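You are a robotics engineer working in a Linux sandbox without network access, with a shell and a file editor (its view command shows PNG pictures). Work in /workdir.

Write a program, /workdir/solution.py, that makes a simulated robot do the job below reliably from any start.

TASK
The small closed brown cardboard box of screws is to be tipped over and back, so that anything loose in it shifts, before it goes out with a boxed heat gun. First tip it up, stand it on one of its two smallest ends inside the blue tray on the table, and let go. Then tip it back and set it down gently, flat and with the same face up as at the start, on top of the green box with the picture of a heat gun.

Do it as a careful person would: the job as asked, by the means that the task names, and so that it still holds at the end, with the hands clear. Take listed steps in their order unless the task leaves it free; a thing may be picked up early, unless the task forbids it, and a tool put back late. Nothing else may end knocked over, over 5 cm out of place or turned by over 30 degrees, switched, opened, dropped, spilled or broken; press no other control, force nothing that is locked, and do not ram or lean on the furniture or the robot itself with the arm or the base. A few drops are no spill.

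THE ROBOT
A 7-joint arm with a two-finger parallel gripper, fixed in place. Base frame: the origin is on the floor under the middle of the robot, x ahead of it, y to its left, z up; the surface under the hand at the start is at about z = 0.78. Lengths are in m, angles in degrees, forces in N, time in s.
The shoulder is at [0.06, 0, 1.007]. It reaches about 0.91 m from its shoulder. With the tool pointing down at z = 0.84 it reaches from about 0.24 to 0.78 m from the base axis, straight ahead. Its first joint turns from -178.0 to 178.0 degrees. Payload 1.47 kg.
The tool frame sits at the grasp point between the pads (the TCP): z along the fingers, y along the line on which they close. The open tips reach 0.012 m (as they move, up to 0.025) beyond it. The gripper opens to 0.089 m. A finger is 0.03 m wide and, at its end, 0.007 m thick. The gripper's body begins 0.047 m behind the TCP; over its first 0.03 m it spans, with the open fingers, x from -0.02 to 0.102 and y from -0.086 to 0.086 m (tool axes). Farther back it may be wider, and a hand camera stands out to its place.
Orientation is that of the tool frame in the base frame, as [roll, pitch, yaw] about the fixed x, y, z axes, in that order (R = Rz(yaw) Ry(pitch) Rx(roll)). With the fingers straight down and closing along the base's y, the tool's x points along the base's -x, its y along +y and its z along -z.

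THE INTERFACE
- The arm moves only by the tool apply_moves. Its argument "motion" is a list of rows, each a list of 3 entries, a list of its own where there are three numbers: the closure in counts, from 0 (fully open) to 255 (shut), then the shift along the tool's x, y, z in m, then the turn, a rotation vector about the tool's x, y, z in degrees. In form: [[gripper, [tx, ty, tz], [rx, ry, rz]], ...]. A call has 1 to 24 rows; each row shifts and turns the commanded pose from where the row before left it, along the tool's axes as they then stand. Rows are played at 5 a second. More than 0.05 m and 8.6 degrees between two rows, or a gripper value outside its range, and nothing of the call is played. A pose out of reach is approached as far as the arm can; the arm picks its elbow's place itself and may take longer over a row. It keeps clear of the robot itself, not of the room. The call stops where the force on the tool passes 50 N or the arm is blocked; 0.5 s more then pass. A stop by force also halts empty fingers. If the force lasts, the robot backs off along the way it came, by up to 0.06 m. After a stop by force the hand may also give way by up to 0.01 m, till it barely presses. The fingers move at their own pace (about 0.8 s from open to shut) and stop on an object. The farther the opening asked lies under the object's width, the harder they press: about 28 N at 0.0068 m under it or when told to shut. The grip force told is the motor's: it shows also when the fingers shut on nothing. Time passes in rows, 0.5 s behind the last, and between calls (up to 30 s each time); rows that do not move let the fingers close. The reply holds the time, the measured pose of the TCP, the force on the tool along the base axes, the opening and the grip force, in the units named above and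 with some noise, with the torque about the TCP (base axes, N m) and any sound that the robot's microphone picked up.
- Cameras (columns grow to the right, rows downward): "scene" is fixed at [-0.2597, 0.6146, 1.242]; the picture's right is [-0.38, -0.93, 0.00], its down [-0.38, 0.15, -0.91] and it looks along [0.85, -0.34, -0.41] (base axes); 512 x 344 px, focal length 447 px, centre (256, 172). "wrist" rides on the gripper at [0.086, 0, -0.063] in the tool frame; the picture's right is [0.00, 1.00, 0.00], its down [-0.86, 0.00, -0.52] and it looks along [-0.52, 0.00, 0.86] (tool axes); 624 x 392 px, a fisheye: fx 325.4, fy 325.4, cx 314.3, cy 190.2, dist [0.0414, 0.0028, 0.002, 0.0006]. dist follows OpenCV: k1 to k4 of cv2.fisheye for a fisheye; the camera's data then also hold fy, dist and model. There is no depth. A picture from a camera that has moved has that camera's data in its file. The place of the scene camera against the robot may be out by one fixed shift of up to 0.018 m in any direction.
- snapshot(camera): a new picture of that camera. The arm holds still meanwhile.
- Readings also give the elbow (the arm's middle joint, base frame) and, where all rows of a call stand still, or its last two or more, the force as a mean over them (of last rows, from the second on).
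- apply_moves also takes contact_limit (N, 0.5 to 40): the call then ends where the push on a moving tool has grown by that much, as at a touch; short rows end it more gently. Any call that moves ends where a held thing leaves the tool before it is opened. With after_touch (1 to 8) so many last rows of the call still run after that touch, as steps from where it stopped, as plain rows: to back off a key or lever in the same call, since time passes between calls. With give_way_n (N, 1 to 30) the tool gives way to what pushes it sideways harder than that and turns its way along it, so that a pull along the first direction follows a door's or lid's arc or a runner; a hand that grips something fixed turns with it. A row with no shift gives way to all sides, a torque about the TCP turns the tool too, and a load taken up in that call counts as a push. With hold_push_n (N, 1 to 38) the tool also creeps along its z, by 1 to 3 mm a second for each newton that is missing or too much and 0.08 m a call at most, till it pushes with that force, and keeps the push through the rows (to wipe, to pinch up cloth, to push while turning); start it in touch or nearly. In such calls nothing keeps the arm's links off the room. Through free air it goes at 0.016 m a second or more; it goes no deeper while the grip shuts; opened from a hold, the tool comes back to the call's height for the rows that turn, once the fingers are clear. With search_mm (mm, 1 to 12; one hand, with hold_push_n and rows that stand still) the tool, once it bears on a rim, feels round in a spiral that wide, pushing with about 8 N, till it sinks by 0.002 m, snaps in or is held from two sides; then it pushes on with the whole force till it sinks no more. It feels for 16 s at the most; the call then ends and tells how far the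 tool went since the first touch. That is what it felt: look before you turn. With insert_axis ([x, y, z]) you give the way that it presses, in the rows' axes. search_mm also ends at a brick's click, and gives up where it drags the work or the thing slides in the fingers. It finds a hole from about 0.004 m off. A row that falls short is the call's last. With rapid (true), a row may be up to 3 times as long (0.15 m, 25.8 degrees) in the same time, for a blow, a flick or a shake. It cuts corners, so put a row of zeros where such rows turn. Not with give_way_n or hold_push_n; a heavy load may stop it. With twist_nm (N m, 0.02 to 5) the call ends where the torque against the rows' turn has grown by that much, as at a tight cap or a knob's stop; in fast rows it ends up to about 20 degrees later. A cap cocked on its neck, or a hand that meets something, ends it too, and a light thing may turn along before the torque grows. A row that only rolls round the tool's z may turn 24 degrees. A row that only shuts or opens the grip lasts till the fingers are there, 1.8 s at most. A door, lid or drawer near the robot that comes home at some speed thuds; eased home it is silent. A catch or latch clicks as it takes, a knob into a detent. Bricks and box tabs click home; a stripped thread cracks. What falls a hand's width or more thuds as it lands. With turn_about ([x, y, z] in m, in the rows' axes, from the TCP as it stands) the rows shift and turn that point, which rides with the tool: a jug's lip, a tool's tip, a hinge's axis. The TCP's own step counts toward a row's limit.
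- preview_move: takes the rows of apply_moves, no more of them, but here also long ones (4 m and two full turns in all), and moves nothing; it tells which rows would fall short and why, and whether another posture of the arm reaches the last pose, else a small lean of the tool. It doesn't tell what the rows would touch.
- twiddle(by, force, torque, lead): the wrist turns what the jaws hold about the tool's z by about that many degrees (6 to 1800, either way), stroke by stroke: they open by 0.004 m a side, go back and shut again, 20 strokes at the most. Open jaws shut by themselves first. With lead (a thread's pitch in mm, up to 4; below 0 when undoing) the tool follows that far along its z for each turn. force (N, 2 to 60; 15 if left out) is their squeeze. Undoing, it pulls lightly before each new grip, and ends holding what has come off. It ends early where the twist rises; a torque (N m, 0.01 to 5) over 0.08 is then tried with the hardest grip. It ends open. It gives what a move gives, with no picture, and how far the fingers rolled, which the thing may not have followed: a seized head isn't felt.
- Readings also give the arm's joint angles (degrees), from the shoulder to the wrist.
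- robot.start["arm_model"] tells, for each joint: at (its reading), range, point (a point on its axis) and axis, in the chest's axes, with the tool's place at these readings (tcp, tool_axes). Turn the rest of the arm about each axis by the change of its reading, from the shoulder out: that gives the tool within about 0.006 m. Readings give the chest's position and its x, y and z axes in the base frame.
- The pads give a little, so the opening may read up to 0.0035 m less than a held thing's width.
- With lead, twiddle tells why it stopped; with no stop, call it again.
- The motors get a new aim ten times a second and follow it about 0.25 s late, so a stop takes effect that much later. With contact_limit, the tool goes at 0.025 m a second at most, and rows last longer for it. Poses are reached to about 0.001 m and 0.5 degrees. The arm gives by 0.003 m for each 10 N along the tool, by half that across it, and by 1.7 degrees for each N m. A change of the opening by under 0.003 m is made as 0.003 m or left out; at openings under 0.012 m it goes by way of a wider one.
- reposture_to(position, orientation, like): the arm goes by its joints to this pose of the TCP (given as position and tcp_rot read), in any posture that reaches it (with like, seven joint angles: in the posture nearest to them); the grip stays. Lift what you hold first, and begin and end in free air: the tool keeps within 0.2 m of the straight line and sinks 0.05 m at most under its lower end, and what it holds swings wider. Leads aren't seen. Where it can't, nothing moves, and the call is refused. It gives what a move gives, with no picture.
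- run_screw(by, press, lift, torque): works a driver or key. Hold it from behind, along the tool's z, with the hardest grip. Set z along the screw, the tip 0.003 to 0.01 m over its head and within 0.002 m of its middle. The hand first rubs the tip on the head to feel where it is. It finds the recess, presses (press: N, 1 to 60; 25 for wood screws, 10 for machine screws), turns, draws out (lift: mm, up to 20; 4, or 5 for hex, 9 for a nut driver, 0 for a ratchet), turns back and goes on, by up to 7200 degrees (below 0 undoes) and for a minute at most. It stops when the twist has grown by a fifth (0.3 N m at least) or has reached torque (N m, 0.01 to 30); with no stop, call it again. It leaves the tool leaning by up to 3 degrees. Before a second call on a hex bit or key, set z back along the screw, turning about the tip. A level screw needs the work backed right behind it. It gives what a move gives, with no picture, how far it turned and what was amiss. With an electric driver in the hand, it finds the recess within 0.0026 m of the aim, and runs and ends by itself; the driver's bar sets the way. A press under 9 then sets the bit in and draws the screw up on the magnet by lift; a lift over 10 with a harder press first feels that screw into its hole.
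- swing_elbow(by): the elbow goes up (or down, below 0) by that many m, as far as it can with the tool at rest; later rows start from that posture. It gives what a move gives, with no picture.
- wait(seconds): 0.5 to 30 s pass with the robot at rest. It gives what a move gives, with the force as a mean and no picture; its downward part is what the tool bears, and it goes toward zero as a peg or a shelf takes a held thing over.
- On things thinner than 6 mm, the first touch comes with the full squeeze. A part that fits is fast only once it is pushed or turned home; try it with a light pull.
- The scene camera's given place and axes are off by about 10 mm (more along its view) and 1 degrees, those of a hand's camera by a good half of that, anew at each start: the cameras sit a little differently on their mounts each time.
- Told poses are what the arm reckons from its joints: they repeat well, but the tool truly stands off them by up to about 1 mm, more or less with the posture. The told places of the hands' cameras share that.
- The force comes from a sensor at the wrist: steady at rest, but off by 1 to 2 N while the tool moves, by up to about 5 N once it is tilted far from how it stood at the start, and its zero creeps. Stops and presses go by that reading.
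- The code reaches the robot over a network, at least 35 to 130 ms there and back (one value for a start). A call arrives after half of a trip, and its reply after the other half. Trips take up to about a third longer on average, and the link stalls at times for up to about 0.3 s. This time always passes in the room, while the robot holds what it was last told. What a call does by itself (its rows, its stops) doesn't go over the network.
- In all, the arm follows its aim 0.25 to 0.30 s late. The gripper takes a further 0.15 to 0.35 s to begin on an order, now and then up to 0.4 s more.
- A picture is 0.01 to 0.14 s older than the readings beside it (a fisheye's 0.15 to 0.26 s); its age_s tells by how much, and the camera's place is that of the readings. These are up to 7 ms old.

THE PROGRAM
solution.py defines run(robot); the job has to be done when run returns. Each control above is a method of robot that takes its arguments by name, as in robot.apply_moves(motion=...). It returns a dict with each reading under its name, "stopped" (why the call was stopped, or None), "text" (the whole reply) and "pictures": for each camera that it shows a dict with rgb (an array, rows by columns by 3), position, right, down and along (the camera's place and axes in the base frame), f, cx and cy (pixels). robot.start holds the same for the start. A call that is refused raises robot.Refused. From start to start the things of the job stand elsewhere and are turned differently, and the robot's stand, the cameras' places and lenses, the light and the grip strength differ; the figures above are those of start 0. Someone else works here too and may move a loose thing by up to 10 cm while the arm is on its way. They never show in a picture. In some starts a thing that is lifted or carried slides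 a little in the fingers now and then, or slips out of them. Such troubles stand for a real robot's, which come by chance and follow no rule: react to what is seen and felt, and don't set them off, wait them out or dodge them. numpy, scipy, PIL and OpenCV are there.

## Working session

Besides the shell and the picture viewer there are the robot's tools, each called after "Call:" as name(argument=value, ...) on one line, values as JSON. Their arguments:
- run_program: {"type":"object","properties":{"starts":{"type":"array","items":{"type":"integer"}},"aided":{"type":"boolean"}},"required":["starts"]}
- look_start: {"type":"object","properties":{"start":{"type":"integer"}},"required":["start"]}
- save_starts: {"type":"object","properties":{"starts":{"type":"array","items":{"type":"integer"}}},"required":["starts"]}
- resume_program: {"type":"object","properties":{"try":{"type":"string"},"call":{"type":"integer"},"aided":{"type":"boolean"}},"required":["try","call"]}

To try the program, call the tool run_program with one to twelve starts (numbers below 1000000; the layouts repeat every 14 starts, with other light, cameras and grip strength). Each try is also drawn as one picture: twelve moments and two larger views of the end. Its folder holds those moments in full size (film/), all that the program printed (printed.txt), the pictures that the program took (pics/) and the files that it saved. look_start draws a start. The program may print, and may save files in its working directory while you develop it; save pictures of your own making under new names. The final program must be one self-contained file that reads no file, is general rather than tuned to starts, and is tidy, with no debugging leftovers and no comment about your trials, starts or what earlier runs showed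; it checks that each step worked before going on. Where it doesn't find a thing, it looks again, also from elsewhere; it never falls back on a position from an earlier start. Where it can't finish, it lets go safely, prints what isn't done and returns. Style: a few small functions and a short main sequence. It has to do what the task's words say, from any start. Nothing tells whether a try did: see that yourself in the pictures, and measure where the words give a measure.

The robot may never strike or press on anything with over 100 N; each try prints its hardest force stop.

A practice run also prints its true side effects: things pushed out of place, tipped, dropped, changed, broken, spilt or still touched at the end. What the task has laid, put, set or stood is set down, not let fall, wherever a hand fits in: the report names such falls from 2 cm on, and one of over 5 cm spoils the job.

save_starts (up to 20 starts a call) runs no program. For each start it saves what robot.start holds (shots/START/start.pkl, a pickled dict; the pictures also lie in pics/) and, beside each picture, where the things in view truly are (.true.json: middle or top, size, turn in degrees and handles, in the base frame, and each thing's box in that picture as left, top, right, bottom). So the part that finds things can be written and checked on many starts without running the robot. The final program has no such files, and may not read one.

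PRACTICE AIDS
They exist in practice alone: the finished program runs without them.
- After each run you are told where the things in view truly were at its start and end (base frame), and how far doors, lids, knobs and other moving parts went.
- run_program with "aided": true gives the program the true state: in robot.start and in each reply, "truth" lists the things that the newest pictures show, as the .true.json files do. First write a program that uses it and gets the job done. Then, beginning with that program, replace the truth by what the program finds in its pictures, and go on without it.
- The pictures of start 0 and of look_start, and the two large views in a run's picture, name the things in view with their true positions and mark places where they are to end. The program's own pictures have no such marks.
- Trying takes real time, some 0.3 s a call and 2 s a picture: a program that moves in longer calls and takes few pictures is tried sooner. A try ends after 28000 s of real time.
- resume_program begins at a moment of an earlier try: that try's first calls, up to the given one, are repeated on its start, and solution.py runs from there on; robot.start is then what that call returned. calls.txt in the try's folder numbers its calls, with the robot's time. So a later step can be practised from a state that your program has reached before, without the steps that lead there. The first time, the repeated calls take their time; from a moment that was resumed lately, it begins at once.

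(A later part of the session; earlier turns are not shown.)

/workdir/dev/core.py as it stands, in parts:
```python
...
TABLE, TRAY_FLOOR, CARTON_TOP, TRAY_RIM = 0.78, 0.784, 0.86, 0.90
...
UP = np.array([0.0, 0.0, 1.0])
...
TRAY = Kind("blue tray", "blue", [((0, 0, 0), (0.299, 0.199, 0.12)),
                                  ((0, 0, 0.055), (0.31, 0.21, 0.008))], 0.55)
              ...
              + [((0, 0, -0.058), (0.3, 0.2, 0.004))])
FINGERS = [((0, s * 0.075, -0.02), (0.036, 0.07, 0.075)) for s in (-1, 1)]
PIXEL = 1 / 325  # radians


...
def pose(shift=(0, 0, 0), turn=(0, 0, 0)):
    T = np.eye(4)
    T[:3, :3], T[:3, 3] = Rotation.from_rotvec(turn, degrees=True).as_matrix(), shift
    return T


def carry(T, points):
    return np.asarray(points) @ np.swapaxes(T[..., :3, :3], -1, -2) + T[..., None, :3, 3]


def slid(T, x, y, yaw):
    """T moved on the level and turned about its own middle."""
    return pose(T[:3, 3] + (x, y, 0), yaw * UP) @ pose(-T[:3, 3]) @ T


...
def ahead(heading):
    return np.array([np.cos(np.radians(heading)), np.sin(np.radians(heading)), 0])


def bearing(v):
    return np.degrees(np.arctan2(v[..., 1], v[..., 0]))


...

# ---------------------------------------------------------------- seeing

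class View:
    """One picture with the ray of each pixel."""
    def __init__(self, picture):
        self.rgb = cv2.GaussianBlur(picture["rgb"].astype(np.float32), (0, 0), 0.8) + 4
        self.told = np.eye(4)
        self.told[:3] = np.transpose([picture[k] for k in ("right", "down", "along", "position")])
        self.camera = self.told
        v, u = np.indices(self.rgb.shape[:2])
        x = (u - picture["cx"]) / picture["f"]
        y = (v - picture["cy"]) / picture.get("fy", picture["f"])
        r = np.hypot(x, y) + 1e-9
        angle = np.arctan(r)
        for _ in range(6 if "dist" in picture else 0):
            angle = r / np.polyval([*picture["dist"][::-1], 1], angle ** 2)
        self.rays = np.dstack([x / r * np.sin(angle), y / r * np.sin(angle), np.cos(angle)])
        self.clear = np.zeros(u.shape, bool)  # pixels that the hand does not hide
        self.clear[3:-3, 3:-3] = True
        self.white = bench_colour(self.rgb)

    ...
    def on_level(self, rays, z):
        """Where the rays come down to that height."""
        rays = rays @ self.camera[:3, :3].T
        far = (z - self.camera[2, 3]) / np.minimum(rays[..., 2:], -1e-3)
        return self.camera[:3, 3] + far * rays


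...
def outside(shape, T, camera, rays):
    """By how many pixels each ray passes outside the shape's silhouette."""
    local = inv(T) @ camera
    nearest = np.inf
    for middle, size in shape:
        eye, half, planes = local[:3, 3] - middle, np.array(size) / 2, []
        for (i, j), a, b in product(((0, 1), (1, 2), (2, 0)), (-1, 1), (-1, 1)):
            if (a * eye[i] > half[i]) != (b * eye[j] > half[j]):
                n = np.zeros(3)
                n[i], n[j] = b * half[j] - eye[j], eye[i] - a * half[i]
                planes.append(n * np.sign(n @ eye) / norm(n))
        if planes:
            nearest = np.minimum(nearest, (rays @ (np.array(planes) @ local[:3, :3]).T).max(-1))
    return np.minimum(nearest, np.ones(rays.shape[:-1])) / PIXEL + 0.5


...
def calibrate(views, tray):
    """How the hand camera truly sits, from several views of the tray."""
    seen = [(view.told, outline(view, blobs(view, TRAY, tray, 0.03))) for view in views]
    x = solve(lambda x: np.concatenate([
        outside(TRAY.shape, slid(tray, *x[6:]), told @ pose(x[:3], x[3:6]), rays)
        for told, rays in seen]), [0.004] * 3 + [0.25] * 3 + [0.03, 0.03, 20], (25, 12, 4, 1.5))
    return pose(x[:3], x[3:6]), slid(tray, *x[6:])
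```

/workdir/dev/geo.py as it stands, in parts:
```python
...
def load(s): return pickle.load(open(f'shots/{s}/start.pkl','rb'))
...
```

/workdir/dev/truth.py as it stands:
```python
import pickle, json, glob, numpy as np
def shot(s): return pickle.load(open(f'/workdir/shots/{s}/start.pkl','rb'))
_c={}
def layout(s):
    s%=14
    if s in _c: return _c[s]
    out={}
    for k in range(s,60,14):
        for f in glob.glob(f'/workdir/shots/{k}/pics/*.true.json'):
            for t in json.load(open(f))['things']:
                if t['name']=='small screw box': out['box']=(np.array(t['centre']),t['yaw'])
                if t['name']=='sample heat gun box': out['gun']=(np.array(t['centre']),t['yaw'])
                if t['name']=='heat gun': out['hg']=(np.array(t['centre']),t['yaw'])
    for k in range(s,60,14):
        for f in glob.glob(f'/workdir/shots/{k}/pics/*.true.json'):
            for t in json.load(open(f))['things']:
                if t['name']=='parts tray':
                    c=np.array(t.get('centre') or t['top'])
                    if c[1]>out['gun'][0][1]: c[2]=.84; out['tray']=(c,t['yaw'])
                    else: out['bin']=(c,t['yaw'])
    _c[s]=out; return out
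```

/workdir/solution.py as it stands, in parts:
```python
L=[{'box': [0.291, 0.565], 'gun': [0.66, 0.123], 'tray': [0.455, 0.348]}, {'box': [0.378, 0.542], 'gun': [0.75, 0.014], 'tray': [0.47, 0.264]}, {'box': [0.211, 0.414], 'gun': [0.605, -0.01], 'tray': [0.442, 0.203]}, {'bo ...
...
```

```bash
cd /workdir; cat > dev/t4.py <<'E'
import sys,time; sys.path.insert(0,'/workdir/dev')
from truth import *
from core import *
ims=[]
for s in (31,37,40):
    log=pickle.load(open(f'runs/006_start{s}/log.pkl','rb')); L=layout(s)
    P=[r['pictures']['wrist'] for r in log if r.get('pictures')]; V=[View(p) for p in P]
    M,T=calibrate(V[1:3],pose(L['tray'][0],(0,0,L['tray'][1]))); p=P[3]; cam=V[3].told@M
    X,Y=np.meshgrid(np.arange(-.16,.16,.001),np.arange(.14,-.14,-.001)); G=np.dstack([X,Y,0*X+.04]).reshape(-1,3)
    c=carry(inv(cam)@pose(L['gun'][0],(0,0,L['gun'][1])),G)
    uv=cv2.fisheye.projectPoints(c[None],np.zeros(3),np.zeros(3),np.array([[p['f'],0,p['cx']],[0,p['fy'],p['cy']],[0,0,1]]),p['dist'])[0].reshape(*X.shape,2).astype('f4')
    im=cv2.resize(cv2.remap(p['rgb'][:,:,::-1],uv,None,1),None,fx=1.5,fy=1.5)
    for k in range(-150,151,50): cv2.line(im,(int((k+160)*1.5),0),(int((k+160)*1.5),420),(0,255,255) if k==0 else (255,0,255)); cv2.line(im,(0,int((140-k)*1.5)),(480,int((140-k)*1.5)),(0,255,255) if k==0 else (255,0,255))
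    ims.append(im)
cv2.imwrite('dev/v.png',np.hstack(ims))
E
python3 dev/t4.py
```

```text
(no output)
```

View /workdir/dev/v.png

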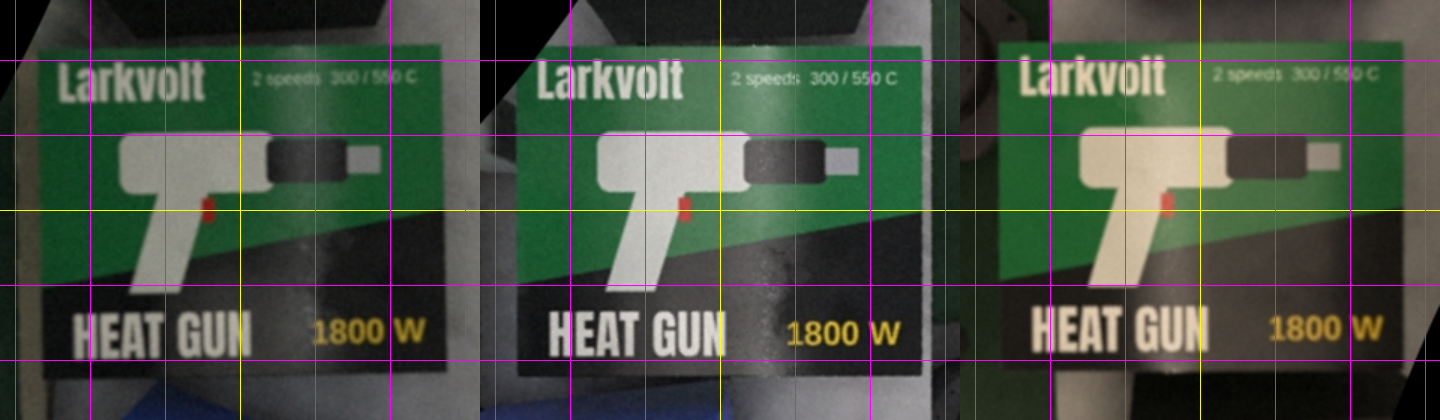

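```bash
cd /workdir; python3 - <<'E'
src=open('dev/core.py').read()
head=src.split('# ---------------------------------------------------------------- seeing')[0]
head=head.replace('FINGERS = [((0, s * 0.075, -0.02), (0.036, 0.07, 0.075)) for s in (-1, 1)]\n','')
open('dev/a_head.py','w').write(head)
E
cat > dev/b_see.py <<'E'
# ---------------------------------------------------------------- seeing

class View:
    """One picture, with its camera's frame and the ray of each pixel."""

    def __init__(self, picture, mount=np.eye(4), white=None):
        self.rgb = cv2.GaussianBlur(picture["rgb"].astype(np.float32), (0, 0), 0.8) + 4
        self.white = bench_colour(self.rgb) if white is None else white
        self.told = np.eye(4)
        self.told[:3] = np.transpose([picture[k] for k in ("right", "down", "along", "position")])
        self.camera = self.told @ mount
        self.centre = np.array([picture["cx"], picture["cy"]])
        self.focus = np.array([picture["f"], picture.get("fy", picture["f"])])
        self.angles = np.linspace(0, 1.4, 400)
        self.radii = np.tan(self.angles)
        if "dist" in picture:
            self.radii = self.angles * np.polyval([*picture["dist"][::-1], 1], self.angles ** 2)
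        xy = (np.dstack(np.indices(self.rgb.shape[:2])[::-1]) - self.centre) / self.focus
        radius = norm(xy, axis=2, keepdims=True) + 1e-9
        angle = np.interp(radius, self.radii, self.angles)
        self.rays = np.dstack([xy / radius * np.sin(angle), np.cos(angle)])
        self.clear = np.zeros(self.rgb.shape[:2], bool)  # the pixels that the hand leaves free
        self.clear[3:-3, 3:-3] = True

    def beside(self, shape, T, pixels=5):
        return outside(shape, T, self.camera, self.rays) > pixels

    def mask(self, colour):
        r, g, b = np.moveaxis(self.rgb / self.white, -1, 0)
        red, blue = np.log(r / g), np.log(b / g)
        tests = {"blue": (blue > 0.3, blue - red > 0.4, b - g > 0.08),
                 "brown": (red > 0.1, blue < -0.17, red > -0.3 * blue, red < -1.3 * blue, r > 0.2),
                 "green": (red < -0.22, blue < -0.1, g > 0.5),
                 "grey": (abs(red) < 0.1, abs(blue) < 0.12, g > 0.5),
                 "black": (r < 0.4, g < 0.4, b < 0.4, blue < 0.2, red > -0.2)}[colour]
        found = np.all(tests, 0).astype(np.uint8)
        return cv2.morphologyEx(found, cv2.MORPH_OPEN, np.ones((3, 3), np.uint8))

    def on_level(self, rays, z):
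        """Where the rays come down to that height."""
        rays = rays @ self.camera[:3, :3].T
        far = (z - self.camera[2, 3]) / np.minimum(rays[..., 2:], -1e-3)
        return self.camera[:3, 3] + far * rays

    def sample(self, layer, points):
        """A layer of the picture's size, read where a grid of points shows; 0 out of sight."""
        p = carry(inv(self.camera), points)
        off = norm(p[..., :2], axis=-1, keepdims=True) + 1e-9
        radius = np.interp(np.arctan2(off, p[..., 2:]), self.angles, self.radii)
        pixels = self.centre + self.focus * radius * p[..., :2] / off
        return cv2.remap(np.float32(layer * self.clear), np.float32(pixels), None, cv2.INTER_LINEAR)


def bench_colour(rgb):
    pixels = rgb[::3, ::3].reshape(-1, 3)
    grey = pixels[(np.ptp(np.log(pixels), axis=1) < 0.35) & (pixels.max(1) < 250)]
    if len(grey) < 50:
        return np.full(3, 128.0)
    return np.median(grey[grey[:, 1] >= 0.75 * np.percentile(grey[:, 1], 92)], 0)


def level_grid(middle, z, half, step):
    line = np.arange(-half, half + step / 2, step)
    x, y = np.meshgrid(middle[0] + line, middle[1] + line)
    return np.dstack([x, y, np.full_like(x, z)])


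def outside(shape, T, camera, rays):
    """By how many pixels each ray passes outside the shape's silhouette."""
    local = inv(T) @ camera
    nearest = np.ones(rays.shape[:-1])
    for middle, size in shape:
        eye, half, planes = local[:3, 3] - middle, np.array(size) / 2, []
        for (i, j), a, b in product(((0, 1), (1, 2), (2, 0)), (-1, 1), (-1, 1)):
            if (a * eye[i] > half[i]) != (b * eye[j] > half[j]):
                n = np.zeros(3)
                n[i], n[j] = b * half[j] - eye[j], eye[i] - a * half[i]
                planes.append(rays @ (n @ local[:3, :3] * np.sign(n @ eye) / norm(n)))
        nearest = np.minimum(nearest, np.max(planes, 0) if planes else -1)
    return nearest / PIXEL + 0.5


def border(mask):
    return mask > cv2.erode(mask, np.ones((3, 3), np.uint8))


def outline(view, mask):
    rays = view.rays[border(mask) & view.clear]
    return rays[::len(rays) // 300 + 1]


def patches(view, kind, T, pixels):
    """The patches of the kind's colour that lie for a good part on or near its shape at T."""
    count, labels = cv2.connectedComponents(view.mask(kind.colour))
    area = np.bincount(labels.ravel())
    hits = np.bincount(labels[~view.beside(kind.shape, T, pixels)], minlength=count)
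    keep = (hits > 0.3 * area) & (area > 60) & (np.arange(count) > 0)
    return keep[labels].astype(np.uint8)


def solve(misfit, leeway, scales=(12, 4, 1.2)):
    """Robust least squares from coarse to fine, with a weak pull towards zero."""
    x = np.zeros(len(leeway))
    for scale in scales:
        x = least_squares(lambda x: np.r_[misfit(x * leeway), 0.5 * x], x, loss="cauchy",
                          f_scale=scale, max_nfev=15, ftol=1e-4).x
    return x * leeway


def proof(view, kind, mask, T):
    """The share of the shape's visible outline along which the colour ends."""
    miss = outside(kind.shape, T, view.camera, view.rays[::2, ::2])
    clear = view.clear[::2, ::2]
    edge, ring = (abs(miss) < 1) & clear, (miss > 4) & (miss < 12) & clear
    if edge.sum() < 30 or not ring.any():
        return 0.0
    far = cv2.distanceTransform((~border(mask)).astype(np.uint8), cv2.DIST_L2, 3)[::2, ::2]
    return np.mean(np.exp(-(far[edge] / 3.5) ** 2)) - mask[::2, ::2][ring].mean()


def best(fits):
    return max(fits, key=lambda fit: fit[0], default=(0.0, None))


def fit(view, kind, mask, T):
    """(proof, pose) after sliding and turning the shape from T onto the mask."""
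    rays = outline(view, mask)
    x = solve(lambda x: outside(kind.shape, slid(T, *x), view.camera, rays), (0.03, 0.03, 20))
    return proof(view, kind, mask, slid(T, *x)), slid(T, *x)


def detect(view, kind, rests):
    """The best (proof, pose) in the view; rests(view, ray) tells how a thing there may lie."""
    count, labels, stats, _ = cv2.connectedComponentsWithStats(view.mask(kind.colour))
    broadest, fits = np.prod(sorted(kind.shape[0][1])[1:]), []
    for k in [k for k in range(1, count) if stats[k, 4] > 80]:
        for T in rests(view, view.rays[labels == k].mean(0)):
            area = stats[k, 4] * (PIXEL * norm(T[:3, 3] - view.camera[:3, 3])) ** 2
            if 0.1 < area / broadest < 4:
                fits += [fit(view, kind, np.uint8(labels == k), slid(T, 0, 0, yaw))
                         for yaw in range(0, 180, 36)]
    return best(fits)


def lid_pattern(yaw, step):
    """Where the heat gun box's lid is green (+) and where it and its surroundings are not (-)."""
    pattern = np.zeros((81, 81), np.float32)
    for value, corners in LID:
        points = carry(pose(turn=yaw * UP), np.c_[corners, np.zeros(len(corners))] / 1000)
        cv2.fillPoly(pattern, [np.int32(np.round(points[:, :2] / step) + 40)], value)
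    return pattern / np.where(pattern > 0, 2 * (pattern > 0).sum(), 2 * (pattern < 0).sum())


def detect_carton(view, step=0.005):
    """(proof, pose) of the heat gun box, known by the picture on its lid."""
    grid = level_grid(view.camera[:2, 3], CARTON_TOP, 0.6, step)
    green, fits = view.sample(2.0 * view.mask("green") - 1, grid), []
    for yaw in range(0, 360, 4):
        _, score, _, (i, j) = cv2.minMaxLoc(cv2.matchTemplate(green, lid_pattern(yaw, step), cv2.TM_CCORR))
        fits.append((score, pose(grid[j + 40, i + 40] - 0.04 * UP, yaw * UP)))
    return best(fits)


def calibrate(views, tray):
    """How the hand camera truly sits, and the tray's pose, from several views of the tray."""
    seen = [(view.told, outline(view, patches(view, TRAY, tray, 30))) for view in views]
    x = solve(lambda x: np.concatenate([
        outside(TRAY.shape, slid(tray, *x[6:]), told @ pose(x[:3], x[3:6]), rays)
        for told, rays in seen]), [0.004] * 3 + [0.25] * 3 + [0.03, 0.03, 20], (25, 12, 4, 1.5))
    return pose(x[:3], x[3:6]), slid(tray, *x[6:])


def bench_frame(bare):
    """The bench as (frame, width), its x pointing away from the robot, from its bare points."""
    def profile(angle):
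        return np.histogram(bare @ ahead(angle), 150, (0, 1.5))[0]
    middle = bearing(bare.mean(0))
    angle = max(middle + np.arange(-75.5, 76), key=lambda a: np.sum(
        np.diff(cv2.blur(np.float32(profile(a)), (1, 3)).ravel()) ** 2))
    counts = profile(angle)
    near, far = (np.flatnonzero(counts > 0.25 * counts.max())[[0, -1]] + (0, 1)) / 100
    return pose((near + far) / 2 * ahead(angle), angle * UP), far - near


E
cat >> dev/a_head.py <<'E'
E
python3 - <<'E'
s=open('/workdir/dev/a_head.py').read()
s=s.replace('PIXEL = 1 / 325  # radians\n','''# The heat gun box's lid in mm: surroundings, green field, lettering, the gun and its handle.
LID = [(-1, [(-150, -110), (150, -110), (150, 125), (-150, 125)]),
       (1, [(-133, -48), (133, 2), (133, 108), (-133, 108)]),
       (0, [(-122, 73), (-24, 73), (-24, 100), (-122, 100)]),
       (-1, [(-79, 14), (20, 14), (92, 26), (92, 42), (20, 51), (-79, 51)]),
       (-1, [(-53, 12), (-24, 12), (-43, -54), (-72, -54)])]
PIXEL = 1 / 325  # radians
''')
open('/workdir/dev/a_head.py','w').write(s)
E
cat dev/a_head.py dev/b_see.py > dev/core.py
cat > dev/t3.py <<'E'
import sys,time; sys.path.insert(0,'/workdir/dev')
from truth import *
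from core import *
np.set_printoptions(suppress=True,precision=1,linewidth=200)
FINGERS = [((0, s * 0.075, -0.02), (0.036, 0.07, 0.075)) for s in (-1, 1)]
def err(T,L,k):
    if T is None: return None
    return np.r_[(T[:2,3]-L[k][0][:2])*1e3,(bearing(T[:3,0])-L[k][1]+90)%180-90].round(0)
for f in sorted(glob.glob('runs/006*/log.pkl')):
    s=int(f.split('start')[1].split('/')[0]); log=pickle.load(open(f,'rb')); L=layout(s); V=[]; t=time.time()
    for r in log:
        if 'position' in r: Tt=pose(r['position']); Tt[:3,:3]=Rotation.from_euler('xyz',r['tcp_rot'],degrees=True).as_matrix()
        if r.get('pictures'): v=View(r['pictures']['wrist']); v.clear&=v.beside(FINGERS,Tt); V.append(v)
    w=bench_colour(np.vstack([v.rgb for v in V[1:3]])); w5=V[5].white
    for v in V: v.white=w
    sc0,T=detect(V[2],TRAY,lambda v,ray:[pose(v.on_level(ray,.84))]); M,T=calibrate(V[1:3],T)
    for v in V: v.camera=v.told@M
    o=f'{s} {w.round(0)} {w5.round(0)}'
    for i in (1,2,3,4):
        sc,C=detect_carton(V[i]); o+=f' {sc:.2f} {norm(err(C,L,"gun")[:2]):.0f}'
    G=level_grid(T[:2,3],TABLE,.8,.01); bare=np.zeros(G.shape[:2],bool)
    for i in (1,2,3,4):
        bare|=(V[i].sample(V[i].mask('grey'),G)>.9)&(norm(G[...,:2]-V[i].camera[:2,3],axis=2)<.5)
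        if i in(2,4): B,wd=bench_frame(G[bare]); o+=f' | {bearing(B[:3,0]):.0f} {norm(B[:2,3])-wd/2:.2f} {norm(B[:2,3])+wd/2:.2f}'
    print(o,'%.0fs'%(time.time()-t))
E
export OMP_NUM_THREADS=1; python3 dev/t3.py
```

```text
Traceback (most recent call last):
  File "/workdir/dev/t3.py", line 20, in <module>
    sc,C=detect_carton(V[i]); o+=f' {sc:.2f} {norm(err(C,L,"gun")[:2]):.0f}'
         ~~~~~~~~~~~~~^^^^^^
  File "/workdir/dev/core.py", line 266, in detect_carton
    _, score, _, (i, j) = cv2.minMaxLoc(cv2.matchTemplate(green, lid_pattern(yaw, step), cv2.TM_CCORR))
                                        ~~~~~~~~~~~~~~~~~^^^^^^^^^^^^^^^^^^^^^^^^^^^^^^^^^^^^^^^^^^^^^
cv2.error: OpenCV(4.12.0) /io/opencv/modules/imgproc/src/templmatch.cpp:1168: error: (-215:Assertion failed) (depth == CV_8U || depth == CV_32F) && type == _templ.type() && _img.dims() <= 2 in function 'matchTemplate'
```

```bash
cd /workdir; sed -i 's|    return pattern / np.where(pattern > 0, 2 \* (pattern > 0).sum(), 2 \* (pattern < 0).sum())|    return np.float32(pattern / np.where(pattern > 0, (pattern > 0).sum(), (pattern < 0).sum()) / 2)|' dev/b_see.py; cat dev/a_head.py dev/b_see.py > dev/core.py; export OMP_NUM_THREADS=1; python3 dev/t3.py
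```

```text
20 [117. 113. 112.] [116. 111. 108.] 0.30 193 0.35 74 0.90 6 0.53 840 | 45 0.42 0.80 | 44 0.42 0.80 1s
21 [164. 167. 159.] [154. 156. 147.] 0.31 407 0.39 5 0.94 2 0.32 306 | 44 0.09 0.70 | 45 0.32 0.70 1s
29 [116. 112. 111.] [108. 104. 103.] 0.31 433 0.67 5 0.93 7 0.31 376 | 44 0.07 0.75 | 45 0.37 0.76 1s
30 [119. 119. 119.] [111. 110. 111.] 0.34 168 0.85 4 0.91 2 0.32 761 | 45 0.01 0.70 | 45 0.32 0.70 1s
31 [125. 124. 120.] [119. 118. 115.] 0.31 315 0.82 6 0.90 3 0.31 285 | 44 0.42 0.79 | 46 0.42 0.80 1s
32 [116. 109. 104.] [131. 124. 119.] 0.30 236 0.39 6 0.90 4 0.34 789 | 45 0.38 0.75 | 45 0.37 0.75 1s
36 [112. 123. 129.] [119. 130. 135.] 0.31 237 0.54 6 0.91 2 0.31 1004 | 45 0.05 0.72 | 45 0.32 0.70 1s
37 [151. 149. 151.] [168. 165. 167.] 0.31 286 0.55 4 0.89 4 0.33 1000 | 45 0.37 0.76 | 45 0.37 0.74 1s
38 [129. 130. 127.] [116. 116. 111.] 0.32 134 0.63 9 0.93 1 0.31 780 | 45 0.38 0.75 | 46 0.37 0.75 1s
39 [110. 106. 105.] [125. 119. 115.] 0.33 361 0.49 1 0.92 4 0.49 830 | 46 0.05 0.80 | 45 0.42 0.80 1s
40 [148. 135. 121.] [146. 132. 118.] 0.36 196 0.42 5 0.94 4 0.38 824 | 44 0.41 0.80 | 45 0.41 0.80 1s
```

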